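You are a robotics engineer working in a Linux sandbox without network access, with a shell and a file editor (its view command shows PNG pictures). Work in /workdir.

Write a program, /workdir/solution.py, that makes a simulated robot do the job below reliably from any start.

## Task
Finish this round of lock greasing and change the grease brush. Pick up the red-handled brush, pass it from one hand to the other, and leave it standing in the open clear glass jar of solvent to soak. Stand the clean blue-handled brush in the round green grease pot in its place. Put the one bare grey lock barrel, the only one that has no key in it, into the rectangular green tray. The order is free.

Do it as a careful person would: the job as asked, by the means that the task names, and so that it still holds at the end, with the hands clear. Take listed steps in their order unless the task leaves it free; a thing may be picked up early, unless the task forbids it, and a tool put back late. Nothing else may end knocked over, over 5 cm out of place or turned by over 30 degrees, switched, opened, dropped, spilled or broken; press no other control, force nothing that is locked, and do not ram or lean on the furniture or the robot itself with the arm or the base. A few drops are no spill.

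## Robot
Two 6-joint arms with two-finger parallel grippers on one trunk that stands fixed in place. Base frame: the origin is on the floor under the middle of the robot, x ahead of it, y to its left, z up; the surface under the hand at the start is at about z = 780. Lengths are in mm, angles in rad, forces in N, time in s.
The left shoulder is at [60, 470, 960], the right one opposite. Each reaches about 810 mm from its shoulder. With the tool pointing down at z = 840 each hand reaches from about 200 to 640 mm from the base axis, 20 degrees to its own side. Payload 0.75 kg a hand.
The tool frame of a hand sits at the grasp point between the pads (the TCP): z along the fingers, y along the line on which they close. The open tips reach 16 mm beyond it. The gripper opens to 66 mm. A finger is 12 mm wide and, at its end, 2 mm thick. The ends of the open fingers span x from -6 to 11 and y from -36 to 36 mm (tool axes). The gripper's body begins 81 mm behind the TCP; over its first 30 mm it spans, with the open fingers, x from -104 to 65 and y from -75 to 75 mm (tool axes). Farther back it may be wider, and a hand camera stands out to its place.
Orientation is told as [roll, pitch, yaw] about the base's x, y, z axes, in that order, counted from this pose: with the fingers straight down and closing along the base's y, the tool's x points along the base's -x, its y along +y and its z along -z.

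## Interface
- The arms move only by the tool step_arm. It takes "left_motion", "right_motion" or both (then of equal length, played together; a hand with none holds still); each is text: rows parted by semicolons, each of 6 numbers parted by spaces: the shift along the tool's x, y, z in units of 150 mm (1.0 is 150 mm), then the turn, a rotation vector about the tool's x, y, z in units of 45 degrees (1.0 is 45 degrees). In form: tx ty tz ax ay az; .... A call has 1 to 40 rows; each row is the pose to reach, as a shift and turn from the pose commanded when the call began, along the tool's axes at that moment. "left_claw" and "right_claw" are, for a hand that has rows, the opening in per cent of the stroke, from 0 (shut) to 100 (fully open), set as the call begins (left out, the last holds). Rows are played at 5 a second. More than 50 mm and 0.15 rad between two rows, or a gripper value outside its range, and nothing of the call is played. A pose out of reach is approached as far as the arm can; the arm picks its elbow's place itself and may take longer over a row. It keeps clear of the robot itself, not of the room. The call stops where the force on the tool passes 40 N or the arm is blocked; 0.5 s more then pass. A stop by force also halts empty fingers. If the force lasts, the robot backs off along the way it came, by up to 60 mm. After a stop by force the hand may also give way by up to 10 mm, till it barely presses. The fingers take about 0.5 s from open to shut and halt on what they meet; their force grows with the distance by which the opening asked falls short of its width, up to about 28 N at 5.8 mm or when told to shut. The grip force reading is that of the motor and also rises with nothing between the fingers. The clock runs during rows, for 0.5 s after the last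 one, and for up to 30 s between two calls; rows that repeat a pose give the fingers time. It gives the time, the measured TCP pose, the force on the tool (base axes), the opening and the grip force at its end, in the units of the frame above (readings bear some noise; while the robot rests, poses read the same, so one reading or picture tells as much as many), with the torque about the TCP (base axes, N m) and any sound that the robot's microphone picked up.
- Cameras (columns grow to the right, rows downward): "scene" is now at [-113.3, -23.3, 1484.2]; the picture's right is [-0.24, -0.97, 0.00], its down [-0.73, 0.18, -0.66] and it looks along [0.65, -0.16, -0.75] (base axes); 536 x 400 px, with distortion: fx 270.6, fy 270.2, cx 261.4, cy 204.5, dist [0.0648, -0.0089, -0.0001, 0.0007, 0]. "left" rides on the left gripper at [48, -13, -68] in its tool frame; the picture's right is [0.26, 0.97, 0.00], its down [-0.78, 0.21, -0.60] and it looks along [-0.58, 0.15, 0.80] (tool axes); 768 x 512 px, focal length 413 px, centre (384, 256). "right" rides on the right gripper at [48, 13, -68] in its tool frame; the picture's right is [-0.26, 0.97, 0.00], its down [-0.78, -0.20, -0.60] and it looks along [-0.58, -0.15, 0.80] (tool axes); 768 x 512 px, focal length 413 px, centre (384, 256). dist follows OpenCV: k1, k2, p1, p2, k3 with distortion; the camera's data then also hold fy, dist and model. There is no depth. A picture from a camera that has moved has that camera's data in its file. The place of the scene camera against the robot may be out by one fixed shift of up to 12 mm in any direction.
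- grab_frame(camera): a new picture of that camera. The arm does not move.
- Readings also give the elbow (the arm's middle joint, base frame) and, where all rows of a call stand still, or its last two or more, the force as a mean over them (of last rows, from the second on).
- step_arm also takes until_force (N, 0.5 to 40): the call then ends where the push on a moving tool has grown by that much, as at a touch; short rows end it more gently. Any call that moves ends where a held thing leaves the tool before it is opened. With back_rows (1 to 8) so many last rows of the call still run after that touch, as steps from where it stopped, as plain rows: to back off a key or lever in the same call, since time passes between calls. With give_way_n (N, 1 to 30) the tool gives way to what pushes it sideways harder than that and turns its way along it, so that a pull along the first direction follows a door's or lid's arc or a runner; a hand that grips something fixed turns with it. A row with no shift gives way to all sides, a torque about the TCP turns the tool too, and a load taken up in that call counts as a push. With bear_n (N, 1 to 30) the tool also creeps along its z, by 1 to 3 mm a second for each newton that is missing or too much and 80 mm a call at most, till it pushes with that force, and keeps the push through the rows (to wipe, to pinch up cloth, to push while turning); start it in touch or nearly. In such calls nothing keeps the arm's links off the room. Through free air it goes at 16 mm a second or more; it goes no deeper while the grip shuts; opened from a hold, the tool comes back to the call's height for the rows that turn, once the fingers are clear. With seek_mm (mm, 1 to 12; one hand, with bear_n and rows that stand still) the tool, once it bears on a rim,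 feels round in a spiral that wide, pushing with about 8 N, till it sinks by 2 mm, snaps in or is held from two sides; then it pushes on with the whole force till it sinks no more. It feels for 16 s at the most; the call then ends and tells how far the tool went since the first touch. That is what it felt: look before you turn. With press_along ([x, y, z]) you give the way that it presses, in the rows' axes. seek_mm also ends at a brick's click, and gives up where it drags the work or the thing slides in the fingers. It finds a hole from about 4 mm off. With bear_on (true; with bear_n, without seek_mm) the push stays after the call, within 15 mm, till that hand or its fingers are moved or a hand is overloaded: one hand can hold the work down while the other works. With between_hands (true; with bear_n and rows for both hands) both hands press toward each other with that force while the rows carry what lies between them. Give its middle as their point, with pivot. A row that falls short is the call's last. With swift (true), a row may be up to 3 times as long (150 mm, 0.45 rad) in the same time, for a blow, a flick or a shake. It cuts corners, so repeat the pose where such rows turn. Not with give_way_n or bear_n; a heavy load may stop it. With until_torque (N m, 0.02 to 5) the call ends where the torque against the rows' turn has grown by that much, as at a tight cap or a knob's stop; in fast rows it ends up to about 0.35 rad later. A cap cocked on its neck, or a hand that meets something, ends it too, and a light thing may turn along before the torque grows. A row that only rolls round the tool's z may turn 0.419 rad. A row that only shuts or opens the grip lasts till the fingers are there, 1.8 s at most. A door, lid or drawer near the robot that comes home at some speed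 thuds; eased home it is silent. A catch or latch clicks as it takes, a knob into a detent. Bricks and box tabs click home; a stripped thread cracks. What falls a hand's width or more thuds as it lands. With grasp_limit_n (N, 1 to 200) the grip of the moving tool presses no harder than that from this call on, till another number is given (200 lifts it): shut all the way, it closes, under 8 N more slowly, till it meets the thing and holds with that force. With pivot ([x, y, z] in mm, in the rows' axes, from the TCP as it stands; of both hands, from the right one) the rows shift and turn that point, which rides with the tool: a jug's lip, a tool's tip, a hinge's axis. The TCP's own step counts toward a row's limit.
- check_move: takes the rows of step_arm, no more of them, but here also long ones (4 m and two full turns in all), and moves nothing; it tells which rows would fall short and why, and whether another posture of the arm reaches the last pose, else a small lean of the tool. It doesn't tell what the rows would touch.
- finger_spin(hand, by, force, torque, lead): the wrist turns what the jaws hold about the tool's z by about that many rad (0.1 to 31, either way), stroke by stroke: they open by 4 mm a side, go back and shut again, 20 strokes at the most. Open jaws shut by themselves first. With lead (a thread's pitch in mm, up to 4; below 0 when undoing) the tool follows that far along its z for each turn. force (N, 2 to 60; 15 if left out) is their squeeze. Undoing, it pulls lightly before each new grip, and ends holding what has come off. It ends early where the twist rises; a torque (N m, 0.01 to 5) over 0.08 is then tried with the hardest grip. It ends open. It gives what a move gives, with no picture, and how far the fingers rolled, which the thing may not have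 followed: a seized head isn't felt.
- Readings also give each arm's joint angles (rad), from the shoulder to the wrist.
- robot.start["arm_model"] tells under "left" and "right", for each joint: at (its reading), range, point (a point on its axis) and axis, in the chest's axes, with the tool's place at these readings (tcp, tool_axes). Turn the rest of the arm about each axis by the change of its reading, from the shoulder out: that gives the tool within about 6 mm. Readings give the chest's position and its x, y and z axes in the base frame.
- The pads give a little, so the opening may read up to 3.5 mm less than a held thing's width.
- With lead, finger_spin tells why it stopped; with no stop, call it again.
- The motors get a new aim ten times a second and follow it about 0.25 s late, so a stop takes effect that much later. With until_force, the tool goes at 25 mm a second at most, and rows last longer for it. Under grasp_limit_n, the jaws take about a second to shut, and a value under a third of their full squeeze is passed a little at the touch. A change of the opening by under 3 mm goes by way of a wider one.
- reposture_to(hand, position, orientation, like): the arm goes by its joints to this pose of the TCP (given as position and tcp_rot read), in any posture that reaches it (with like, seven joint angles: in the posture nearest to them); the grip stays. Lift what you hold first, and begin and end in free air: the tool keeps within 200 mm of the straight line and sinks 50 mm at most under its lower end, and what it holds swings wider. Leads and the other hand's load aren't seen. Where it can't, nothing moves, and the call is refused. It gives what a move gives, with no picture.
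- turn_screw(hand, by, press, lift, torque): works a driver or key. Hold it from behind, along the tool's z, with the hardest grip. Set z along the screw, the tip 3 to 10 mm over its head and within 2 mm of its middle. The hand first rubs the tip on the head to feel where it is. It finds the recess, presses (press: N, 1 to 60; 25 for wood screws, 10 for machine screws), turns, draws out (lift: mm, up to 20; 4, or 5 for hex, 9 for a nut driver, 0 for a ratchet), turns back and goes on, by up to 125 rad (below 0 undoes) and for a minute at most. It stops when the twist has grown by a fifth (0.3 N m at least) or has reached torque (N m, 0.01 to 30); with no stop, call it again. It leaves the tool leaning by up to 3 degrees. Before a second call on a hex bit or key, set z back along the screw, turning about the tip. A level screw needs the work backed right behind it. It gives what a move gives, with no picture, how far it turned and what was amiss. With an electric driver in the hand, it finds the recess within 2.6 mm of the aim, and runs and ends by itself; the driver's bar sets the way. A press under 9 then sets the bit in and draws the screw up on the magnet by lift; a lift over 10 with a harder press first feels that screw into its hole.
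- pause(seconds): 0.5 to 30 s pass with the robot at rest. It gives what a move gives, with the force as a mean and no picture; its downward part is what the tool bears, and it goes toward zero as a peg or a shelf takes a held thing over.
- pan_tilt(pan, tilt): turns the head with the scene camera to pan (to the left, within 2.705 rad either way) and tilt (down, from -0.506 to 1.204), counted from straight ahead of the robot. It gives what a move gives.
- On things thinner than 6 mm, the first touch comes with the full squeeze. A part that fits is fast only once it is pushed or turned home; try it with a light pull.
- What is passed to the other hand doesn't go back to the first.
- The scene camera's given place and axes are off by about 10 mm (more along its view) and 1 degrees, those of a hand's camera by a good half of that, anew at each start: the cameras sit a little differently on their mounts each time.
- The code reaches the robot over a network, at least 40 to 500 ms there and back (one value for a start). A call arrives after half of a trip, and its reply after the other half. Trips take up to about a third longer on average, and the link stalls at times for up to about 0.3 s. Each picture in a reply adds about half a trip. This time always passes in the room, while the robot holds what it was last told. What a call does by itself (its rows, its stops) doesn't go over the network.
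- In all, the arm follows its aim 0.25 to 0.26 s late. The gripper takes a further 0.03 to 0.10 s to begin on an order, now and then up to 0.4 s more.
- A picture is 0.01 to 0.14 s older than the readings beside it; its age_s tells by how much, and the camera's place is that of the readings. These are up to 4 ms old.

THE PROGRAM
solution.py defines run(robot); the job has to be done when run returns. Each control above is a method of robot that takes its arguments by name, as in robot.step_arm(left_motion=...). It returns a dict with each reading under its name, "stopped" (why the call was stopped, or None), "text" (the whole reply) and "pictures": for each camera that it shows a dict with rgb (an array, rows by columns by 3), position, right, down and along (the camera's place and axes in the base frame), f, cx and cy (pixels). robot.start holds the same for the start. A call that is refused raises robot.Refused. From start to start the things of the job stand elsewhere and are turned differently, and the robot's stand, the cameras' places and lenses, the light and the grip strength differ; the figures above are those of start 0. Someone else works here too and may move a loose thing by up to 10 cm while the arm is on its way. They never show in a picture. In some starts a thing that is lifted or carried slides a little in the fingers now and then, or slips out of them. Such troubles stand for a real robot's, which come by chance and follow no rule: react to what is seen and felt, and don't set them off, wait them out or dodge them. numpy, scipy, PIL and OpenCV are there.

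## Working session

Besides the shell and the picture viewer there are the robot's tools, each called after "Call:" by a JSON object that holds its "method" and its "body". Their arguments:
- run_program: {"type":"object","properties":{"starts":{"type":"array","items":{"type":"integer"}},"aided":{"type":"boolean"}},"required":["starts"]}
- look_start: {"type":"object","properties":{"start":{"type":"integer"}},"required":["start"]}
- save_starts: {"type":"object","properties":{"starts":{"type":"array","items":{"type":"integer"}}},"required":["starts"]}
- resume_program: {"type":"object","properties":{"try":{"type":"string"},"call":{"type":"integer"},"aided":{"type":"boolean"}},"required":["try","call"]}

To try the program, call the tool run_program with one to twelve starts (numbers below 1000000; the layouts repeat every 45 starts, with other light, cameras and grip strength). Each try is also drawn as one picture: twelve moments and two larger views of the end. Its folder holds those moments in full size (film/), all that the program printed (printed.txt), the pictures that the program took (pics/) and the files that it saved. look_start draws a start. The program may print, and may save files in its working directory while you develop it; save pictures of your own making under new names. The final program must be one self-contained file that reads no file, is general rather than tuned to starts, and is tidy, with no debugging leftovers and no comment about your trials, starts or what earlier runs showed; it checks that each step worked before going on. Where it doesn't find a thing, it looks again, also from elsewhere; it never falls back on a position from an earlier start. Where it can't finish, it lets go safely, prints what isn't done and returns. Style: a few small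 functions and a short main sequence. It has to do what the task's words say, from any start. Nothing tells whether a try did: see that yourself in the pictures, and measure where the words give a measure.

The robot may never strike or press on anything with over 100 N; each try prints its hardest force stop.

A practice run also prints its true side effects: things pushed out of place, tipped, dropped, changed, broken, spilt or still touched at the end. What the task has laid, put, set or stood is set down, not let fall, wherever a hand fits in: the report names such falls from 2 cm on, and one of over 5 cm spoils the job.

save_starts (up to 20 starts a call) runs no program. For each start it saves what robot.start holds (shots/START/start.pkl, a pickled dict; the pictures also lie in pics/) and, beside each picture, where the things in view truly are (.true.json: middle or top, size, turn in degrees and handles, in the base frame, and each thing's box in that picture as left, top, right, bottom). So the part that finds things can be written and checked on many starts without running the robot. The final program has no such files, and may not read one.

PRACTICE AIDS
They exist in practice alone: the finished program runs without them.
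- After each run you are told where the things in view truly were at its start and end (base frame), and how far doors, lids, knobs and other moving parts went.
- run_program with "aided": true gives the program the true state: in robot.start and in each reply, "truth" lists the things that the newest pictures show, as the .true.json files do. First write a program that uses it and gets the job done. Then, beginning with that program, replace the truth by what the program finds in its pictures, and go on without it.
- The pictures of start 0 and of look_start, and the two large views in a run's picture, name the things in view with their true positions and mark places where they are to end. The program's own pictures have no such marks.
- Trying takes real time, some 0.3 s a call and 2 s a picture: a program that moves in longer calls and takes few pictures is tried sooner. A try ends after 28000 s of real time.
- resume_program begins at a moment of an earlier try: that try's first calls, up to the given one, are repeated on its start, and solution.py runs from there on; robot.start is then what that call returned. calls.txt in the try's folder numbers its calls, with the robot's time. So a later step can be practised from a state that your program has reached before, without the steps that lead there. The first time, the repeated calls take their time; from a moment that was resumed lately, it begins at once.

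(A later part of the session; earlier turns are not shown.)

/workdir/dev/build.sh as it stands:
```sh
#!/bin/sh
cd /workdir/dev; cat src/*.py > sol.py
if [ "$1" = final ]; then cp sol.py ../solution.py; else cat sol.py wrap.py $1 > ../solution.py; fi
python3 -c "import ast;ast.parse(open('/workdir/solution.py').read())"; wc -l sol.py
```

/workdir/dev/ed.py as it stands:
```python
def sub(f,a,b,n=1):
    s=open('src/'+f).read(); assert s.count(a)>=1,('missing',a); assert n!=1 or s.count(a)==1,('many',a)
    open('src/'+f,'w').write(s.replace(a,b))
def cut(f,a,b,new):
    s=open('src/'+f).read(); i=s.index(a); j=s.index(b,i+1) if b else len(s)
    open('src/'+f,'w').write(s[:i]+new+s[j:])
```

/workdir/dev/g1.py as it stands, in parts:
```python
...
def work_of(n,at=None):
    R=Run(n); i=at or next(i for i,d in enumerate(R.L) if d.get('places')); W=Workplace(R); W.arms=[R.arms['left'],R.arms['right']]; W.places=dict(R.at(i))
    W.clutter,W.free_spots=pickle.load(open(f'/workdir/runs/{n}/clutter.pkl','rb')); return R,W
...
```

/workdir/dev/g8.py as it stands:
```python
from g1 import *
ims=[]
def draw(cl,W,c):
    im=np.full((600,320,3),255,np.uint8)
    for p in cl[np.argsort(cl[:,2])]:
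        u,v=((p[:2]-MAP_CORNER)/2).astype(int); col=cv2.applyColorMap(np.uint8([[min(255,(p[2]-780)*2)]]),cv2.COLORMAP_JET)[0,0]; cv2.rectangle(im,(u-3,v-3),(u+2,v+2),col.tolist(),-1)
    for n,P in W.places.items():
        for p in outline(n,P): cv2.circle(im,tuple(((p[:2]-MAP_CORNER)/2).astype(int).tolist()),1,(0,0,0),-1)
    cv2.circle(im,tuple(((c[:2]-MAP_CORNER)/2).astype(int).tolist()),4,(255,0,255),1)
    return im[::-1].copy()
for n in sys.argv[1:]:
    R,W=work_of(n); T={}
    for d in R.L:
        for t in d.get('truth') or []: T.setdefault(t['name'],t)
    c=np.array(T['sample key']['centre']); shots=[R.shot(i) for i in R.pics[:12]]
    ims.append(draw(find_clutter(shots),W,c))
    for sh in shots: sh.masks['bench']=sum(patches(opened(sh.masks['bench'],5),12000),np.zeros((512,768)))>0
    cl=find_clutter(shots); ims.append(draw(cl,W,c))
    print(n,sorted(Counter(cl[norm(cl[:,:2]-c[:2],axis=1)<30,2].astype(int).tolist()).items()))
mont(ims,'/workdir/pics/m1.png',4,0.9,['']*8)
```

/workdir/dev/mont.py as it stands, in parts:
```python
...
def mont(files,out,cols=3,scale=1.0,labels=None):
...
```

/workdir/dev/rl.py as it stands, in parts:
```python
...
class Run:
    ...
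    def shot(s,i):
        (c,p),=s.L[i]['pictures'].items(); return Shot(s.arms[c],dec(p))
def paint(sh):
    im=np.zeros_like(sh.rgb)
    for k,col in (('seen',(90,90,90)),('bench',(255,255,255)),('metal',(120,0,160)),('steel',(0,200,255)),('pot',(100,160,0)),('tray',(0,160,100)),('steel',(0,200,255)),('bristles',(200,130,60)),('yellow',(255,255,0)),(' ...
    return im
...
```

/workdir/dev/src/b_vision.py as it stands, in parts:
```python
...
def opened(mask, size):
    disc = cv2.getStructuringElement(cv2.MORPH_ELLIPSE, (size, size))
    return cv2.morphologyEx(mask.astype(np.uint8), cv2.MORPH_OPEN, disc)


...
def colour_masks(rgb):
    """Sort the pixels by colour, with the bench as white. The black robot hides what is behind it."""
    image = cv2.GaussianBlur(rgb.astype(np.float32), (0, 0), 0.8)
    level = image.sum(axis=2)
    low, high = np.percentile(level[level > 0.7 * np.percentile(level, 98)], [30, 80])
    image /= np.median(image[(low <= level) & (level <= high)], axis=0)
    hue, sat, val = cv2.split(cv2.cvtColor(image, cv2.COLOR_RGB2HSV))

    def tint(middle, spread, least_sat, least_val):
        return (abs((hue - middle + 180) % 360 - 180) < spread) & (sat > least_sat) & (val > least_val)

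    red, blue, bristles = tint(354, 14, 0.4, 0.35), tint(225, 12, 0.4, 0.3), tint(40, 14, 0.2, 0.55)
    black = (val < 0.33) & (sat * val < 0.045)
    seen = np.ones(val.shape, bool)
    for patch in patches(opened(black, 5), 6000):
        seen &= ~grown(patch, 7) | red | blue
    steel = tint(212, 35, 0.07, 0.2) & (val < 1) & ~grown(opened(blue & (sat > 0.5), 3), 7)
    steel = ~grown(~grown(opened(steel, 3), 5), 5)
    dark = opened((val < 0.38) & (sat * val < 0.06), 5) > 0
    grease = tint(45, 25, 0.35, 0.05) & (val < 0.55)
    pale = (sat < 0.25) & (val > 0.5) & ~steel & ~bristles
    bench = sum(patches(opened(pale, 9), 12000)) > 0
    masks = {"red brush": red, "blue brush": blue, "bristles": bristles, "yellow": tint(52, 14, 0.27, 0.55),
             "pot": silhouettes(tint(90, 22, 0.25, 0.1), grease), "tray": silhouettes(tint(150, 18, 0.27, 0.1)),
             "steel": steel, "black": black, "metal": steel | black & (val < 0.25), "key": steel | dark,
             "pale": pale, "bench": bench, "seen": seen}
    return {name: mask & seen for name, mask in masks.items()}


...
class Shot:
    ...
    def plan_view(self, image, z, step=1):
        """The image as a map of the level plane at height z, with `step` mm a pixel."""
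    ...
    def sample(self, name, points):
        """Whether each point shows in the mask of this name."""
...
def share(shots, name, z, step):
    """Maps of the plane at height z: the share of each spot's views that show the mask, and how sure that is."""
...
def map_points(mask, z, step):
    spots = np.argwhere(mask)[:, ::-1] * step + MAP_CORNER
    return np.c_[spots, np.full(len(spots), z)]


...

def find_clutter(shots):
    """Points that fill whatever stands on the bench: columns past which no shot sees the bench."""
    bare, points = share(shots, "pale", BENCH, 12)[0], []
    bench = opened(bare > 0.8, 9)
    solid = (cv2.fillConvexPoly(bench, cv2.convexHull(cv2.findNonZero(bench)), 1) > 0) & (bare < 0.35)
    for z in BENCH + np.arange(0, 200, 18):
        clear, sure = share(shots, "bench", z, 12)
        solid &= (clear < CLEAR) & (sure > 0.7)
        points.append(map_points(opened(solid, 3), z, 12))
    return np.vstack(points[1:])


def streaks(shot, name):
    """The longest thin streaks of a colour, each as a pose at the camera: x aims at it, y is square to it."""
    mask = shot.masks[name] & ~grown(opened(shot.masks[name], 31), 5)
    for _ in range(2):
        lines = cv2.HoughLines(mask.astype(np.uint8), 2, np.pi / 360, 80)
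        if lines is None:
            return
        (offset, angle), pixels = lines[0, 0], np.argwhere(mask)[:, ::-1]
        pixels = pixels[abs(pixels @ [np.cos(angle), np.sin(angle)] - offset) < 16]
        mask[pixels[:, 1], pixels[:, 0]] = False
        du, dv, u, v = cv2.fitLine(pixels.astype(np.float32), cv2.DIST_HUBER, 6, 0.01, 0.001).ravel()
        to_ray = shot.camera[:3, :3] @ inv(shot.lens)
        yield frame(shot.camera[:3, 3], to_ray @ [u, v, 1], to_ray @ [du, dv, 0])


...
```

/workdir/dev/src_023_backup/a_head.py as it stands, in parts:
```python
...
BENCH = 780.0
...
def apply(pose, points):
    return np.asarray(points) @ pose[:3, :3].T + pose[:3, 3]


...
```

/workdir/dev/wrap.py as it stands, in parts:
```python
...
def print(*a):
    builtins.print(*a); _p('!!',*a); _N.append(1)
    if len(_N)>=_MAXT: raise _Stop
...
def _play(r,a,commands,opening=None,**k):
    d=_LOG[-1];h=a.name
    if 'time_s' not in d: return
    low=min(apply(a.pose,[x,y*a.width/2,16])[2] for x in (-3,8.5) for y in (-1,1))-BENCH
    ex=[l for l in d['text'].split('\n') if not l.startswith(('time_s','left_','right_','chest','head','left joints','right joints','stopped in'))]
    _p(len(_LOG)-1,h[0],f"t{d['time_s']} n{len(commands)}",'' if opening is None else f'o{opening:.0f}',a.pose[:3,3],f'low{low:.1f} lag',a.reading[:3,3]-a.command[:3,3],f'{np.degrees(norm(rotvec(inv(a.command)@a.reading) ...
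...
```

```bash
cd /workdir/dev; sed -i 's/(clear < CLEAR)/(clear < 0.22)/' src/b_vision.py; sed -i "/ims.append(draw(find_clutter(shots),W,c))/d;/for sh in shots: sh.masks/d" g8.py; ls -d ../runs/*start6 ../runs/*start41 ../runs/*start13 ../runs/*start3 | tr '\n' ' '; python3 g8.py $(python3 - <<'E'
import glob
runs={}
for f in sorted(glob.glob('/workdir/runs/0[12]*/clutter.pkl')):
    n=f.split('/')[-2]
    if '022'>n>='015': runs[int(n.split('start')[1])%45]=n
print(*[runs[k] for k in (6,41,13,3)])
E
)
```

```text
../runs/016_start3 ../runs/017_start13 ../runs/017_start3 ../runs/017_start6 ../runs/020_start41 ../runs/021_start41 ../runs/022_start3 ../runs/022_start6 ../runs/023_start6 017_start6 [(798, 17), (816, 17), (834, 17), (852, 17), (870, 12), (888, 3)]
021_start41 [(798, 17), (816, 17), (834, 17), (852, 17), (870, 13), (888, 3)]
017_start13 [(798, 18), (816, 9), (834, 9), (852, 9), (870, 9), (888, 5)]
017_start3 [(798, 15), (816, 15), (834, 15), (852, 14), (870, 14), (888, 7)]
```

View /workdir/pics/m1.png

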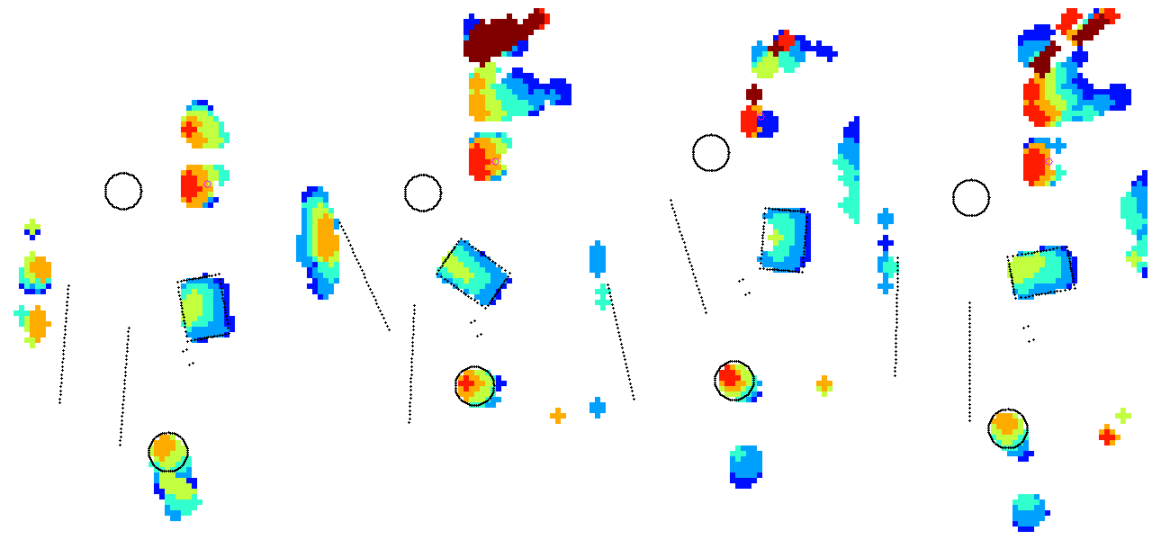

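```bash
cd /workdir/dev; cat > g11.py <<'E'
from g1 import *
ims=[]
for n in sys.argv[1:]:
    R,W=work_of(n); shots=[R.shot(i) for i in R.pics[:12]]
    bare,sure=share(shots,'pale',BENCH,12); b2=share(shots,'bench',BENCH,12)[0]; views=sum(s.plan_view(s.masks['seen'],BENCH,12) for s in shots)
    bench=opened(bare>0.8,9); h=cv2.convexHull(cv2.findNonZero(bench))
    for m in (bare,b2,views/6):
        im=cv2.resize(cv2.applyColorMap(np.uint8(np.clip(m,0,1)*255),cv2.COLORMAP_VIRIDIS),None,fx=4,fy=4,interpolation=0); cv2.polylines(im,[h*4+2],True,(0,0,255)); ims.append(im[::-1].copy())
mont(ims,'/workdir/pics/m1.png',6,1,['']*12)
E
python3 g11.py 017_start6 021_start41 017_start13 017_start3
```

```text
(no output)
```

View /workdir/pics/m1.png

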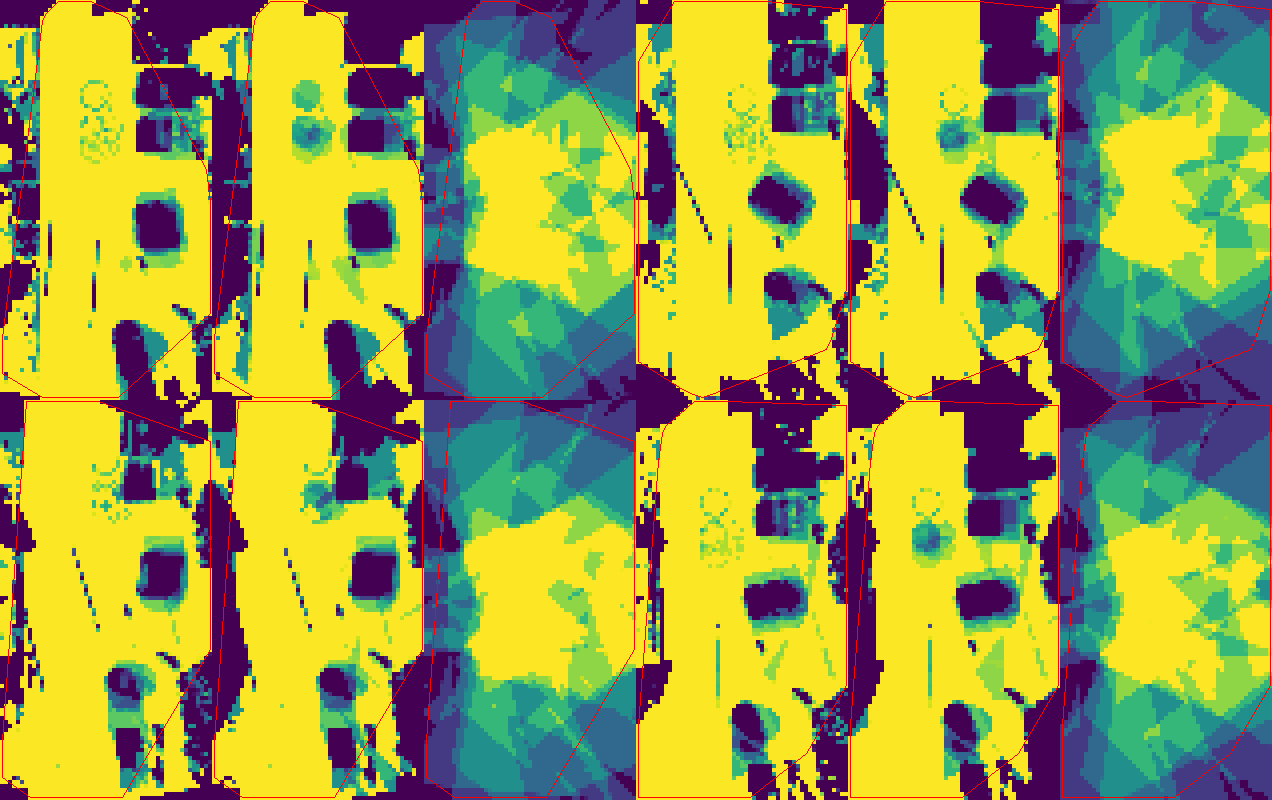

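```bash
cd /workdir/dev; cat > /tmp/e.py <<'E'
from ed import *
cut('b_vision.py','def find_clutter','def streaks','''def find_clutter(shots):
    """Points that fill whatever stands on the bench: columns past which hardly a shot sees the bench."""
    pale, points = share(shots, "pale", BENCH, 12)[0], []
    bare = opened(pale > 0.8, 9)
    past_near_edge = np.cumsum(bare, axis=1) > 0
    within = cv2.fillConvexPoly(bare, cv2.convexHull(cv2.findNonZero(bare)), 1) > 0
    solid = within & past_near_edge & (pale < 0.35)
    for z in BENCH + np.arange(0, 200, 18):
        clear, sure = share(shots, "bench", z, 12)
        solid &= (clear < 0.22) & (sure > 0.7)
        points.append(map_points(opened(solid, 3), z, 12))
    return np.vstack(points[1:])


''')
sub('b_vision.py','12000)) > 0\n','12000)) > 0  # small pale patches are labels and highlights\n')
E
PYTHONPATH=. python3 /tmp/e.py
(python3 g10.py 0 > /tmp/a.txt & python3 g10.py 1 > /tmp/b.txt; wait); sort -n /tmp/a.txt /tmp/b.txt | tr -s ' ' | awk '{d=""; for(i=2;i<=7;i++){e=$(i+10)-$i; if(e>2||($(i+10)=="inf"&&$i!="inf")) d=d" c"i"+"e"="$(i+10)}; printf "%s %s %s%s; ", $1,$11,$19,d}'; sed -i "s/'left joints','right joints','stopped in'/'left joints','right joints','stopped in','stops so far'/; s/^_MAXT=4/_MAXT=9/" wrap.py; ./build.sh
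```

```text
0 d10 40; 1 d13 34; 2 d22 40; 3 d10 40; 4 d17 40; 5 d11 40; 6 d11 40; 7 d9 40; 8 d10 40 c6+8=-13; 9 d10 28 c6+24=17; 10 d16 40; 11 d22 32 c6+8=-11; 12 d26 40; 13 d13 40; 14 d17 40; 15 d10 40; 16 d16 27 c6+5=-16; 17 d16 40; 18 d16 40; 19 d16 40; 20 d16 40; 21 d11 40; 22 d16 40; 23 d14 16 c6+29=21; 24 d13 40; 25 d10 40; 26 d18 40; 27 d17 40; 28 d10 40; 29 d21 40; 30 d11 36; 31 d16 40; 32 d17 40; 33 d10 40; 34 d10 40; 35 d29 40; 36 d10 40; 37 d11 40; 38 d11 40; 39 d10 40 c6+8=-12; 40 d9 40; 41 d11 40; 42 d16 40 c6+20=1; 43 d11 40; 44 d97 40; 1097 sol.py
```

```bash
cd /workdir/dev; cat > /tmp/e.py <<'E'
from ed import *
sub('b_vision.py','past_near_edge = np.cumsum(bare, axis=1) > 0','past_near_edge = np.arange(bare.shape[1]) > np.median(bare.argmax(axis=1))')
E
PYTHONPATH=. python3 /tmp/e.py
(python3 g10.py 0 > /tmp/a.txt & python3 g10.py 1 > /tmp/b.txt; wait); sort -n /tmp/a.txt /tmp/b.txt | tr -s ' ' | awk '{d=""; for(i=2;i<=7;i++){e=$(i+10)-$i; if(e>2||($(i+10)=="inf"&&$i!="inf")) d=d" c"i"+"e"="$(i+10)}; printf "%s %s %s%s; ", $1,$11,$19,d}'; ./build.sh
```

```text
0 d10 40; 1 d13 34; 2 d22 40; 3 d10 40; 4 d17 40; 5 d11 40; 6 d11 40; 7 d9 40; 8 d10 40 c6+8=-13; 9 d10 28 c6+24=17; 10 d16 40; 11 d22 32 c6+8=-11; 12 d11 40; 13 d13 40; 14 d17 40; 15 d10 40; 16 d16 27 c6+5=-16; 17 d16 40; 18 d16 40; 19 d16 40; 20 d16 40; 21 d11 40; 22 d16 40; 23 d14 16 c6+29=21; 24 d13 40; 25 d10 40; 26 d18 40; 27 d17 40; 28 d10 40; 29 d21 40; 30 d11 36; 31 d16 40; 32 d17 40; 33 d10 40; 34 d10 40; 35 d29 40; 36 d10 40; 37 d11 40; 38 d11 40; 39 d10 40 c6+8=-12; 40 d9 40; 41 d11 40; 42 d16 40 c6+20=1; 43 d11 40; 44 d10 40; 1097 sol.py
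```

Call:
{"method": "run_program", "body": {"starts": [189,203,222,191,196,219,188,220,185,218,207,224]}}

```text
start 189: the program ran to its end; ended at 397 s after 179 calls; force stops 0; side effects: none; picture: runs/024_start189/film.png
truly, at the start (base frame, mm): grease brush middle [318.0, -249.0, 784.0], turned -95.0 degrees; wash jar middle [639.0, 88.0, 821.0], turned 156.0 degrees; clean brush middle [437.0, -163.0, 784.0], turned 99.0 degrees; grease pot middle [551.0, -347.0, 814.0], turned -65.0 degrees; lock barrel middle [566.0, -186.0, 786.0], turned 112.0 degrees; parts tray middle [610.0, -73.0, 797.0], turned 22.0 degrees; sample key middle [610.0, 190.0, 855.0], turned 90.0 degrees; test lock middle [610.0, 196.0, 832.0], turned to 0.0 degrees (shut 0.0, open 90.0)
truly, at the end (base frame, mm): grease brush middle [679.0, 103.0, 891.0], turned -161.0 degrees; wash jar middle [639.0, 88.0, 821.0], turned 156.0 degrees; clean brush middle [612.0, -347.0, 871.0], turned -179.0 degrees; grease pot middle [550.0, -347.0, 814.0], turned -66.0 degrees; lock barrel middle [613.0, -78.0, 790.0], turned 127.0 degrees; parts tray middle [608.0, -73.0, 797.0], turned 22.0 degrees; grease pump middle [657.0, 500.0, 976.0], slid to -0.0 (shut 0.0, open 22.0); zero key middle [554.0, -564.0, 830.0], slid to -0.0 (shut 0.0, open 6.0); count key middle [554.0, -593.0, 830.0], slid to -0.0 (shut 0.0, open 6.0)
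truly, parts that move: test lock turns from 0 (shut) to 90 (open) degrees: 0 at the start, 0 to 0 on the way, 0 at the end; grease pump slides from 0 (shut) to 22 (open) mm: -0 at the start, -0 to -0 on the way, -0 at the end; zero key slides from 0 (shut) to 6 (open) mm: -0 at the start, -0 to -0 on the way, -0 at the end; spare key turns from -30 (shut) to 150 (open) degrees: -0 at the start, -0 to -0 on the way, -0 at the end; count key slides from 0 (shut) to 6 (open) mm: -0 at the start, -0 to -0 on the way, -0 at the end

start 203: the program ran to its end; ended at 367 s after 186 calls; force stops 0; side effects: none; picture: runs/024_start203/film.png
truly, at the start (base frame, mm): grease brush middle [353.0, -134.0, 784.0], turned 118.0 degrees; wash jar middle [648.0, 92.0, 821.0], turned 89.0 degrees; clean brush middle [471.0, -162.0, 784.0], turned 98.0 degrees; grease pot middle [518.0, -362.0, 814.0], turned 94.0 degrees; lock barrel middle [566.0, -186.0, 786.0], turned 112.0 degrees; parts tray middle [639.0, -77.0, 797.0], turned 19.0 degrees; sample key middle [610.0, 190.0, 855.0], turned 90.0 degrees; test lock middle [610.0, 196.0, 832.0], turned to 0.0 degrees (shut 0.0, open 90.0)
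truly, at the end (base frame, mm): grease brush middle [681.0, 120.0, 892.0], turned -136.0 degrees; wash jar middle [648.0, 92.0, 821.0], turned 89.0 degrees; clean brush middle [581.0, -357.0, 872.0], turned -167.0 degrees; grease pot middle [519.0, -362.0, 814.0], turned 94.0 degrees; lock barrel middle [641.0, -76.0, 790.0], turned 125.0 degrees; parts tray middle [636.0, -80.0, 797.0], turned 19.0 degrees; zero key middle [554.0, -564.0, 830.0], slid to -0.0 (shut 0.0, open 6.0); grease pump middle [657.0, 500.0, 976.0], slid to -0.0 (shut 0.0, open 22.0); count key middle [554.0, -593.0, 830.0], slid to -0.0 (shut 0.0, open 6.0)
truly, parts that move: test lock turns from 0 (shut) to 90 (open) degrees: 0 at the start, 0 to 0 on the way, 0 at the end; grease pump slides from 0 (shut) to 22 (open) mm: -0 at the start, -0 to -0 on the way, -0 at the end; spare key turns from -30 (shut) to 150 (open) degrees: -0 at the start, -0 to -0 on the way, -0 at the end; zero key slides from 0 (shut) to 6 (open) mm: -0 at the start, -0 to -0 on the way, -0 at the end; count key slides from 0 (shut) to 6 (open) mm: -0 at the start, -0 to -0 on the way, -0 at the end

start 222: the program ran to its end; ended at 348 s after 175 calls; force stops 0; side effects: none; picture: runs/024_start222/film.png
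truly, at the start (base frame, mm): grease brush middle [349.0, -242.0, 784.0], turned -65.0 degrees; wash jar middle [579.0, 78.0, 821.0], turned 177.0 degrees; clean brush middle [441.0, -226.0, 784.0], turned -93.0 degrees; grease pot middle [542.0, -287.0, 814.0], turned 71.0 degrees; lock barrel middle [566.0, -186.0, 786.0], turned 112.0 degrees; parts tray middle [563.0, -75.0, 797.0], turned -91.0 degrees; sample key middle [610.0, 190.0, 855.0], turned 90.0 degrees; test lock middle [610.0, 196.0, 832.0], turned to 0.0 degrees (shut 0.0, open 90.0)
truly, at the end (base frame, mm): grease brush middle [623.0, 76.0, 891.0], turned 179.0 degrees; wash jar middle [579.0, 78.0, 821.0], turned 177.0 degrees; clean brush middle [602.0, -271.0, 870.0], turned -169.0 degrees; grease pot middle [542.0, -287.0, 814.0], turned 71.0 degrees; lock barrel middle [580.0, -75.0, 790.0], turned 134.0 degrees; parts tray middle [560.0, -77.0, 797.0], turned -91.0 degrees; zero key middle [554.0, -564.0, 830.0], slid to -0.0 (shut 0.0, open 6.0); grease pump middle [657.0, 500.0, 976.0], slid to -0.0 (shut 0.0, open 22.0); count key middle [554.0, -593.0, 830.0], slid to -0.0 (shut 0.0, open 6.0)
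truly, parts that move: test lock turns from 0 (shut) to 90 (open) degrees: 0 at the start, 0 to 0 on the way, 0 at the end; grease pump slides from 0 (shut) to 22 (open) mm: -0 at the start, -0 to -0 on the way, -0 at the end; zero key slides from 0 (shut) to 6 (open) mm: -0 at the start, -0 to -0 on the way, -0 at the end; count key slides from 0 (shut) to 6 (open) mm: -0 at the start, -0 to -0 on the way, -0 at the end; spare key turns from -30 (shut) to 150 (open) degrees: -0 at the start, -0 to -0 on the way, -0 at the end

start 191: the program ran to its end; ended at 427 s after 213 calls; force stops 0; side effects: none; picture: runs/024_start191/film.png
truly, at the start (base frame, mm): grease brush middle [299.0, -250.0, 784.0], turned 93.0 degrees; wash jar middle [560.0, 92.0, 821.0], turned 121.0 degrees; clean brush middle [427.0, -182.0, 784.0], turned -66.0 degrees; grease pot middle [572.0, -362.0, 814.0], turned 15.0 degrees; lock barrel middle [566.0, -186.0, 786.0], turned 112.0 degrees; parts tray middle [643.0, -59.0, 797.0], turned 75.0 degrees; sample key middle [610.0, 190.0, 855.0], turned 90.0 degrees; test lock middle [610.0, 196.0, 832.0], turned to 0.0 degrees (shut 0.0, open 90.0)
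truly, at the end (base frame, mm): grease brush middle [593.0, 64.0, 891.0], turned 139.0 degrees; wash jar middle [560.0, 92.0, 821.0], turned 121.0 degrees; clean brush middle [640.0, -363.0, 880.0], turned -166.0 degrees; grease pot middle [576.0, -362.0, 814.0], turned 13.0 degrees; lock barrel middle [721.0, -137.0, 790.0], turned 36.0 degrees; parts tray middle [697.0, -131.0, 797.0], turned 75.0 degrees; grease pump middle [657.0, 500.0, 976.0], slid to -0.0 (shut 0.0, open 22.0); zero key middle [554.0, -564.0, 830.0], slid to -0.0 (shut 0.0, open 6.0)
truly, parts that move: test lock turns from 0 (shut) to 90 (open) degrees: 0 at the start, 0 to 0 on the way, 0 at the end; grease pump slides from 0 (shut) to 22 (open) mm: -0 at the start, -0 to -0 on the way, -0 at the end; spare key turns from -30 (shut) to 150 (open) degrees: -0 at the start, -0 to -0 on the way, -0 at the end; zero key slides from 0 (shut) to 6 (open) mm: -0 at the start, -0 to -0 on the way, -0 at the end; count key slides from 0 (shut) to 6 (open) mm: -0 at the start, -0 to -0 on the way, -0 at the end

start 196: the program ran to its end; ended at 343 s after 172 calls; force stops 0; side effects: none; picture: runs/024_start196/film.png
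truly, at the start (base frame, mm): grease brush middle [293.0, -185.0, 784.0], turned -86.0 degrees; wash jar middle [561.0, 148.0, 821.0], turned -165.0 degrees; clean brush middle [457.0, -92.0, 784.0], turned -94.0 degrees; grease pot middle [570.0, -352.0, 814.0], turned 6.0 degrees; lock barrel middle [566.0, -136.0, 786.0], turned 112.0 degrees; parts tray middle [620.0, -19.0, 797.0], turned 43.0 degrees; sample key middle [610.0, 240.0, 855.0], turned 90.0 degrees; count key middle [554.0, -543.0, 830.0], slid to -0.0 (shut 0.0, open 6.0); test lock middle [610.0, 246.0, 832.0], turned to 0.0 degrees (shut 0.0, open 90.0); lock set middle [695.0, -286.0, 789.0], turned 150.0 degrees
truly, at the end (base frame, mm): grease brush middle [589.0, 115.0, 891.0], turned 130.0 degrees; wash jar middle [561.0, 148.0, 821.0], turned -166.0 degrees; clean brush middle [634.0, -345.0, 876.0], turned -173.0 degrees; grease pot middle [570.0, -352.0, 814.0], turned 6.0 degrees; lock barrel middle [603.0, -29.0, 790.0], turned -147.0 degrees; parts tray middle [618.0, -16.0, 797.0], turned 42.0 degrees; zero key middle [554.0, -514.0, 830.0], slid to -0.0 (shut 0.0, open 6.0); count key middle [554.0, -543.0, 830.0], slid to -0.0 (shut 0.0, open 6.0); grease pump middle [657.0, 550.0, 976.0], slid to -0.0 (shut 0.0, open 22.0)
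truly, parts that move: count key slides from 0 (shut) to 6 (open) mm: -0 at the start, -0 to -0 on the way, -0 at the end; test lock turns from 0 (shut) to 90 (open) degrees: 0 at the start, 0 to 0 on the way, 0 at the end; grease pump slides from 0 (shut) to 22 (open) mm: -0 at the start, -0 to -0 on the way, -0 at the end; spare key turns from -30 (shut) to 150 (open) degrees: -0 at the start, -0 to -0 on the way, -0 at the end; zero key slides from 0 (shut) to 6 (open) mm: -0 at the start, -0 to -0 on the way, -0 at the end

start 219: the program ran to its end; ended at 399 s after 185 calls; force stops 0; side effects: none; picture: runs/024_start219/film.png
truly, at the start (base frame, mm): grease brush middle [368.0, -140.0, 784.0], turned 103.0 degrees; wash jar middle [585.0, 108.0, 821.0], turned 110.0 degrees; clean brush middle [434.0, -126.0, 784.0], turned -89.0 degrees; grease pot middle [527.0, -284.0, 814.0], turned -98.0 degrees; lock barrel middle [566.0, -136.0, 786.0], turned 112.0 degrees; parts tray middle [551.0, -26.0, 797.0], turned 19.0 degrees; sample key middle [610.0, 240.0, 855.0], turned 90.0 degrees; test lock middle [610.0, 246.0, 832.0], turned to 0.0 degrees (shut 0.0, open 90.0)
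truly, at the end (base frame, mm): grease brush middle [621.0, 84.0, 891.0], turned 149.0 degrees; wash jar middle [585.0, 108.0, 821.0], turned 110.0 degrees; clean brush middle [588.0, -281.0, 870.0], turned -175.0 degrees; grease pot middle [527.0, -284.0, 814.0], turned -98.0 degrees; lock barrel middle [549.0, -30.0, 790.0], turned 131.0 degrees; parts tray middle [548.0, -29.0, 797.0], turned 19.0 degrees; zero key middle [554.0, -514.0, 830.0], slid to -0.0 (shut 0.0, open 6.0); count key middle [554.0, -543.0, 830.0], slid to -0.0 (shut 0.0, open 6.0); grease pump middle [657.0, 550.0, 976.0], slid to -0.0 (shut 0.0, open 22.0)
truly, parts that move: test lock turns from 0 (shut) to 90 (open) degrees: 0 at the start, 0 to 0 on the way, 0 at the end; grease pump slides from 0 (shut) to 22 (open) mm: -0 at the start, -0 to -0 on the way, -0 at the end; spare key turns from -30 (shut) to 150 (open) degrees: -0 at the start, -0 to -0 on the way, -0 at the end; zero key slides from 0 (shut) to 6 (open) mm: -0 at the start, -0 to -0 on the way, -0 at the end; count key slides from 0 (shut) to 6 (open) mm: -0 at the start, -0 to -0 on the way, -0 at the end

start 188: the program ran to its end; ended at 353 s after 177 calls; force stops 0; side effects: none; picture: runs/024_start188/film.png
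truly, at the start (base frame, mm): grease brush middle [380.0, -209.0, 784.0], turned 90.0 degrees; wash jar middle [573.0, 126.0, 821.0], turned 40.0 degrees; clean brush middle [321.0, -246.0, 784.0], turned 87.0 degrees; grease pot middle [466.0, -225.0, 814.0], turned 41.0 degrees; lock barrel middle [566.0, -136.0, 786.0], turned 112.0 degrees; parts tray middle [607.0, -32.0, 797.0], turned -158.0 degrees; sample key middle [610.0, 240.0, 855.0], turned 90.0 degrees
truly, at the end (base frame, mm): grease brush middle [609.0, 102.0, 890.0], turned 140.0 degrees; wash jar middle [573.0, 126.0, 821.0], turned 40.0 degrees; clean brush middle [526.0, -232.0, 871.0], turned 180.0 degrees; grease pot middle [465.0, -226.0, 814.0], turned 41.0 degrees; lock barrel middle [615.0, -37.0, 790.0], turned 128.0 degrees; parts tray middle [605.0, -32.0, 797.0], turned -158.0 degrees; zero key middle [554.0, -514.0, 830.0], slid to -0.0 (shut 0.0, open 6.0); count key middle [554.0, -543.0, 830.0], slid to -0.0 (shut 0.0, open 6.0); grease pump middle [657.0, 550.0, 976.0], slid to -0.0 (shut 0.0, open 22.0)
truly, parts that move: grease pump slides from 0 (shut) to 22 (open) mm: -0 at the start, -0 to -0 on the way, -0 at the end; count key slides from 0 (shut) to 6 (open) mm: -0 at the start, -0 to -0 on the way, -0 at the end; test lock turns from 0 (shut) to 90 (open) degrees: 0 at the start, 0 to 0 on the way, 0 at the end; spare key turns from -30 (shut) to 150 (open) degrees: -0 at the start, -0 to -0 on the way, -0 at the end; zero key slides from 0 (shut) to 6 (open) mm: -0 at the start, -0 to -0 on the way, -0 at the end

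start 220: the program ran to its end; ended at 464 s after 219 calls; force stops 1, the hardest at 40 N; side effects: none; picture: runs/024_start220/film.png
truly, at the start (base frame, mm): grease brush middle [429.0, -3.0, 784.0], turned 180.0 degrees; wash jar middle [459.0, 270.0, 821.0], turned -11.0 degrees; clean brush middle [490.0, -159.0, 784.0], turned 90.0 degrees; grease pot middle [596.0, -171.0, 814.0], turned -3.0 degrees; lock barrel middle [616.0, -86.0, 786.0], turned 112.0 degrees; parts tray middle [625.0, 104.0, 797.0], turned -55.0 degrees
truly, at the end (base frame, mm): grease brush middle [502.0, 264.0, 892.0], turned 176.0 degrees; wash jar middle [459.0, 270.0, 821.0], turned -11.0 degrees; clean brush middle [662.0, -171.0, 879.0], turned -178.0 degrees; grease pot middle [595.0, -171.0, 814.0], turned -3.0 degrees; lock barrel middle [614.0, 117.0, 790.0], turned -123.0 degrees; parts tray middle [625.0, 103.0, 797.0], turned -55.0 degrees; zero key middle [604.0, -464.0, 830.0], slid to -0.0 (shut 0.0, open 6.0)
truly, parts that move: test lock turns from 0 (shut) to 90 (open) degrees: 0 at the start, 0 to 0 on the way, 0 at the end; spare key turns from -30 (shut) to 150 (open) degrees: -0 at the start, -0 to -0 on the way, -0 at the end; grease pump slides from 0 (shut) to 22 (open) mm: -0 at the start, -0 to -0 on the way, -0 at the end; zero key slides from 0 (shut) to 6 (open) mm: -0 at the start, -0 to -0 on the way, -0 at the end; count key slides from 0 (shut) to 6 (open) mm: -0 at the start, -0 to -0 on the way, -0 at the end

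start 185: the program ran to its end; ended at 839 s after 373 calls; force stops 0; side effects: none; picture: runs/024_start185/film.png
truly, at the start (base frame, mm): grease brush middle [371.0, -48.0, 784.0], turned 108.0 degrees; wash jar middle [488.0, 270.0, 821.0], turned -111.0 degrees; clean brush middle [418.0, 131.0, 784.0], turned -2.0 degrees; grease pot middle [512.0, 20.0, 814.0], turned 93.0 degrees; lock barrel middle [616.0, 114.0, 786.0], turned 112.0 degrees; parts tray middle [673.0, 285.0, 797.0], turned 140.0 degrees; zero key middle [604.0, -264.0, 830.0], slid to -0.0 (shut 0.0, open 6.0)
truly, at the end (base frame, mm): grease brush middle [531.0, 263.0, 892.0], turned 175.0 degrees; wash jar middle [488.0, 270.0, 821.0], turned -111.0 degrees; clean brush middle [573.0, 13.0, 870.0], turned 173.0 degrees; grease pot middle [511.0, 20.0, 814.0], turned 93.0 degrees; lock barrel middle [616.0, 114.0, 786.0], turned 112.0 degrees; parts tray middle [673.0, 285.0, 797.0], turned 140.0 degrees; desk lamp middle [465.0, -551.0, 1008.0], turned 145.0 degrees; desk lamp switch middle [385.0, -583.0, 802.0], slid to -0.0 (shut 0.0, open 2.0)
truly, parts that move: zero key slides from 0 (shut) to 6 (open) mm: -0 at the start, -0 to -0 on the way, -0 at the end; count key slides from 0 (shut) to 6 (open) mm: -0 at the start, -0 to -0 on the way, -0 at the end; test lock turns from 0 (shut) to 90 (open) degrees: 0 at the start, 0 to 0 on the way, 0 at the end; desk lamp switch slides from 0 (shut) to 2 (open) mm: -0 at the start, -0 to -0 on the way, -0 at the end; spare key turns from -30 (shut) to 150 (open) degrees: -0 at the start, -0 to -0 on the way, -0 at the end
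Looking again: the barrel is not to be seen.
Looking again: the barrel is not to be seen.
Looking again: the barrel is not to be seen.
Looking again: the barrel is not to be seen.
Looking again: the barrel is not to be seen.
Looking again: the barrel is not to be seen.
Looking again: the barrel is not to be seen.
Not done: the barrel is not in the tray.

start 218: the program ran to its end; ended at 359 s after 187 calls; force stops 0; side effects: none; picture: runs/024_start218/film.png
truly, at the start (base frame, mm): grease brush middle [378.0, 52.0, 784.0], turned 81.0 degrees; wash jar middle [556.0, 334.0, 821.0], turned 113.0 degrees; clean brush middle [432.0, 120.0, 784.0], turned -86.0 degrees; grease pot middle [545.0, -58.0, 814.0], turned 59.0 degrees; lock barrel middle [566.0, 64.0, 786.0], turned 112.0 degrees; parts tray middle [658.0, 153.0, 797.0], turned -85.0 degrees; sample key middle [610.0, 440.0, 855.0], turned 90.0 degrees; test lock middle [610.0, 446.0, 832.0], turned to 0.0 degrees (shut 0.0, open 90.0); zero key middle [554.0, -314.0, 830.0], slid to -0.0 (shut 0.0, open 6.0)
truly, at the end (base frame, mm): grease brush middle [597.0, 323.0, 890.0], turned 167.0 degrees; wash jar middle [556.0, 334.0, 821.0], turned 113.0 degrees; clean brush middle [603.0, -36.0, 871.0], turned -161.0 degrees; grease pot middle [545.0, -58.0, 814.0], turned 59.0 degrees; lock barrel middle [678.0, 184.0, 790.0], turned 113.0 degrees; parts tray middle [656.0, 151.0, 797.0], turned -85.0 degrees; desk lamp middle [415.0, -600.0, 1008.0], turned 145.0 degrees; desk lamp switch middle [335.0, -633.0, 802.0], slid to -0.0 (shut 0.0, open 2.0); count key middle [554.0, -343.0, 830.0], slid to -0.0 (shut 0.0, open 6.0); zero key middle [554.0, -314.0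, 830.0], slid to -0.0 (shut 0.0, open 6.0); sample key middle [610.0, 440.0, 855.0], turned 90.0 degrees
truly, parts that move: test lock turns from 0 (shut) to 90 (open) degrees: 0 at the start, 0 to 0 on the way, 0 at the end; zero key slides from 0 (shut) to 6 (open) mm: -0 at the start, -0 to -0 on the way, -0 at the end; desk lamp switch slides from 0 (shut) to 2 (open) mm: -0 at the start, -0 to -0 on the way, -0 at the end; count key slides from 0 (shut) to 6 (open) mm: -0 at the start, -0 to -0 on the way, -0 at the end; spare key turns from -30 (shut) to 150 (open) degrees: -0 at the start, -0 to -0 on the way, -0 at the end

start 207: the program ran to its end; ended at 437 s after 215 calls; force stops 0; side effects: none; picture: runs/024_start207/film.png
truly, at the start (base frame, mm): grease brush middle [315.0, -266.0, 784.0], turned 70.0 degrees; wash jar middle [403.0, 29.0, 821.0], turned -110.0 degrees; clean brush middle [425.0, -172.0, 784.0], turned 81.0 degrees; grease pot middle [512.0, -429.0, 814.0], turned 102.0 degrees; lock barrel middle [566.0, -186.0, 786.0], turned 112.0 degrees; parts tray middle [607.0, 72.0, 797.0], turned 22.0 degrees; zero key middle [554.0, -564.0, 830.0], slid to -0.0 (shut 0.0, open 6.0); sample key middle [610.0, 190.0, 855.0], turned 90.0 degrees; lock set middle [695.0, -336.0, 789.0], turned 150.0 degrees; lock set middle [647.0, -552.0, 786.0], turned -95.0 degrees; test lock middle [610.0, 196.0, 832.0], turned to 0.0 degrees (shut 0.0, open 90.0); key pair middle [744.0, -398.0, 809.0], turned 79.0 degrees; lock set middle [750.0, -451.0, 812.0], turned -51.0 degrees; lock set middle [737.0, -436.0, 794.0], turned -80.0 degrees; lock set middle [754.0, -378.0, 799.0], turned 4.0 degrees; lock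 set middle [753.0, -487.0, 804.0], turned -3.0 degrees
truly, at the end (base frame, mm): grease brush middle [446.0, 39.0, 891.0], turned -171.0 degrees; wash jar middle [403.0, 29.0, 821.0], turned -110.0 degrees; clean brush middle [574.0, -430.0, 870.0], turned -178.0 degrees; grease pot middle [512.0, -429.0, 814.0], turned 102.0 degrees; lock barrel middle [596.0, 45.0, 790.0], turned 52.0 degrees; parts tray middle [605.0, 74.0, 797.0], turned 20.0 degrees; grease pump middle [657.0, 500.0, 976.0], slid to -0.0 (shut 0.0, open 22.0); zero key middle [554.0, -564.0, 830.0], slid to -0.0 (shut 0.0, open 6.0)
truly, parts that move: zero key slides from 0 (shut) to 6 (open) mm: -0 at the start, -0 to -0 on the way, -0 at the end; test lock turns from 0 (shut) to 90 (open) degrees: 0 at the start, 0 to 0 on the way, 0 at the end; grease pump slides from 0 (shut) to 22 (open) mm: -0 at the start, -0 to -0 on the way, -0 at the end; spare key turns from -30 (shut) to 150 (open) degrees: -0 at the start, -0 to -0 on the way, -0 at the end; count key slides from 0 (shut) to 6 (open) mm: -0 at the start, -0 to -0 on the way, -0 at the end

start 224: the program ran to its end; ended at 413 s after 211 calls; force stops 0; side effects: none; picture: runs/024_start224/film.png
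truly, at the start (base frame, mm): grease brush middle [294.0, -138.0, 784.0], turned 91.0 degrees; wash jar middle [416.0, 175.0, 821.0], turned 37.0 degrees; clean brush middle [337.0, -182.0, 784.0], turned 92.0 degrees; grease pot middle [479.0, -246.0, 814.0], turned -20.0 degrees; lock barrel middle [566.0, -136.0, 786.0], turned 112.0 degrees; parts tray middle [555.0, 91.0, 797.0], turned -76.0 degrees; sample key middle [610.0, 240.0, 855.0], turned 90.0 degrees; test lock middle [610.0, 246.0, 832.0], turned to 0.0 degrees (shut 0.0, open 90.0)
truly, at the end (base frame, mm): grease brush middle [459.0, 175.0, 891.0], turned -180.0 degrees; wash jar middle [416.0, 175.0, 821.0], turned 37.0 degrees; clean brush middle [544.0, -247.0, 879.0], turned 180.0 degrees; grease pot middle [479.0, -246.0, 814.0], turned -20.0 degrees; lock barrel middle [542.0, 96.0, 790.0], turned -175.0 degrees; parts tray middle [555.0, 94.0, 797.0], turned -76.0 degrees; zero key middle [554.0, -514.0, 830.0], slid to -0.0 (shut 0.0, open 6.0); count key middle [554.0, -543.0, 830.0], slid to -0.0 (shut 0.0, open 6.0); grease pump middle [657.0, 550.0, 976.0], slid to -0.0 (shut 0.0, open 22.0)
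truly, parts that move: test lock turns from 0 (shut) to 90 (open) degrees: 0 at the start, 0 to 0 on the way, 0 at the end; grease pump slides from 0 (shut) to 22 (open) mm: -0 at the start, -0 to -0 on the way, -0 at the end; zero key slides from 0 (shut) to 6 (open) mm: -0 at the start, -0 to -0 on the way, -0 at the end; count key slides from 0 (shut) to 6 (open) mm: -0 at the start, -0 to -0 on the way, -0 at the end; spare key turns from -30 (shut) to 150 (open) degrees: -0 at the start, -0 to -0 on the way, -0 at the end
```

```bash
cd /workdir/dev; grep -E "find barrel|calib" ../runs/024_start185/out.txt | cut -c1-90; grep -H "find barrel 12" ../runs/024_*/out.txt | grep -v 185 | awk '{printf "%s ", $5}'; cat > g12.py <<'E'
from g1 import *
R=Run(sys.argv[1]); c=np.array([float(sys.argv[2]),float(sys.argv[3]),786]); ims=[];lab=[]; k=int(sys.argv[4]) if len(sys.argv)>4 else 0
for i in R.pics[12*k:12*k+12]:
    sh=R.shot(i)
    if sh.sample('seen',c[None])[0]:
        p=apply(inv(sh.camera),c)@sh.lens.T; u,v=p[:2]/p[2]; s=int(413/p[2]*70)
        for im in (sh.rgb,paint(sh)): ims.append(cv2.resize(cv2.getRectSubPix(im[...,::-1].copy(),(2*s,2*s),(float(u),float(v))),(200,200))); lab.append(f'{i}{sh.arm.name[0]}')
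mont(ims,'/workdir/pics/m1.png',6,1,lab)
E
python3 g12.py 024_start185 616 114
```

```text
  calibrate 1337 (array([ 0.2,  0.3, -0.4, -2.9,  0.6, -1.3]), array([-0.1, -0.9,  0.1,  0
  find barrel 12 0.57 (array([620., 122., 786.]), 110, 0) true None 2.6s
  find barrel 12 0.48 (array([ 718., -230.,  786.]), 155, 0) true None 2.5s
  find barrel 12 0.48 (array([ 720., -230.,  786.]), 155, 0) true None 2.7s
  find barrel 12 0.49 (array([ 718., -230.,  786.]), 155, 0) true None 2.4s
  find barrel 12 0.47 (array([ 720., -230.,  786.]), 145, 0) true None 2.6s
  find barrel 12 0.47 (array([ 720., -230.,  786.]), 160, 0) true None 2.8s
  find barrel 12 0.48 (array([ 718., -230.,  786.]), 155, 0) true None 2.7s
  find barrel 12 0.46 (array([ 720., -230.,  786.]), 155, 0) true None 2.3s
0.74 0.75 0.76 0.63 0.82 0.77 0.76 0.84 0.64 0.8 0.79 0.82 
```

View /workdir/pics/m1.png

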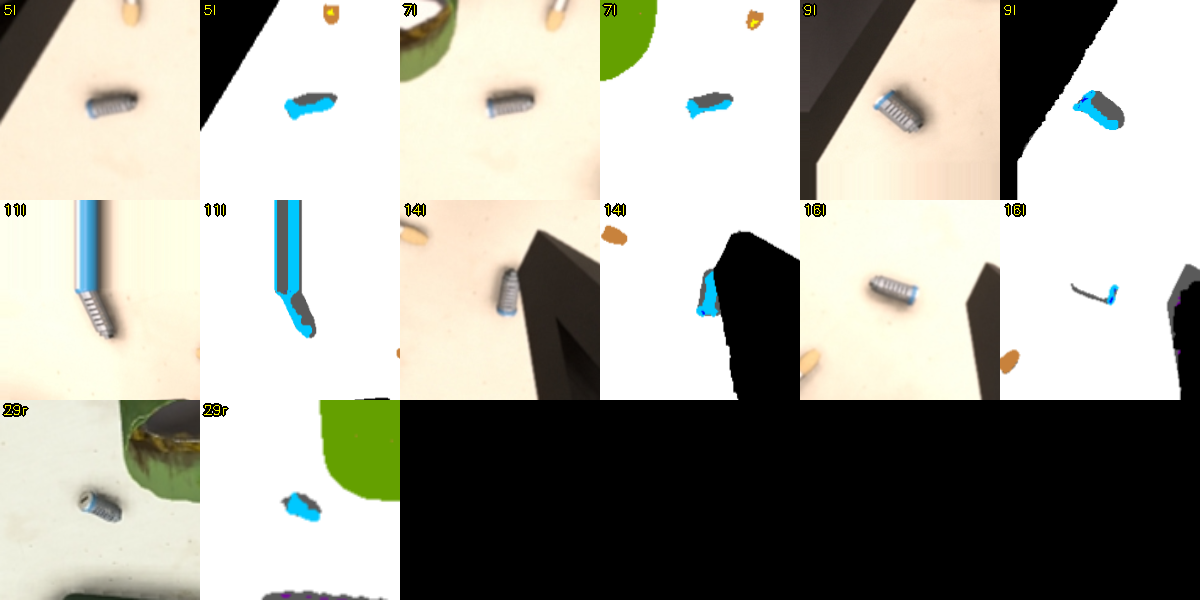

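Call:
{"method": "save_starts", "body": {"starts": [1000,1001,1002,1003,1004,1005,1006,1007,1008,1009,1010,1011,1012,1013,1014,1015,1016,1017,1018,1019]}}

```text
shots/1000: start.pkl, pics/000_scene.true.json, pics/000_right.true.json, pics/000_left.true.json
shots/1001: start.pkl, pics/000_scene.true.json, pics/000_right.true.json, pics/000_left.true.json
shots/1002: start.pkl, pics/000_scene.true.json, pics/000_right.true.json, pics/000_left.true.json
shots/1003: start.pkl, pics/000_scene.true.json, pics/000_right.true.json, pics/000_left.true.json
shots/1004: start.pkl, pics/000_scene.true.json, pics/000_right.true.json, pics/000_left.true.json
shots/1005: start.pkl, pics/000_scene.true.json, pics/000_right.true.json, pics/000_left.true.json
shots/1006: start.pkl, pics/000_scene.true.json, pics/000_right.true.json, pics/000_left.true.json
shots/1007: start.pkl, pics/000_scene.true.json, pics/000_right.true.json, pics/000_left.true.json
shots/1008: start.pkl, pics/000_scene.true.json, pics/000_right.true.json, pics/000_left.true.json
shots/1009: start.pkl, pics/000_scene.true.json, pics/000_right.true.json, pics/000_left.true.json
shots/1010: start.pkl, pics/000_scene.true.json, pics/000_right.true.json, pics/000_left.true.json
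shots/1011: start.pkl, pics/000_scene.true.json, pics/000_right.true.json, pics/000_left.true.json
shots/1012: start.pkl, pics/000_scene.true.json, pics/000_right.true.json, pics/000_left.true.json
shots/1013: start.pkl, pics/000_scene.true.json, pics/000_right.true.json, pics/000_left.true.json
shots/1014: start.pkl, pics/000_scene.true.json, pics/000_right.true.json, pics/000_left.true.json
shots/1015: start.pkl, pics/000_scene.true.json, pics/000_right.true.json, pics/000_left.true.json
shots/1016: start.pkl, pics/000_scene.true.json, pics/000_right.true.json, pics/000_left.true.json
shots/1017: start.pkl, pics/000_scene.true.json, pics/000_right.true.json, pics/000_left.true.json
shots/1018: start.pkl, pics/000_scene.true.json, pics/000_right.true.json, pics/000_left.true.json
shots/1019: start.pkl, pics/000_scene.true.json, pics/000_right.true.json, pics/000_left.true.json
```

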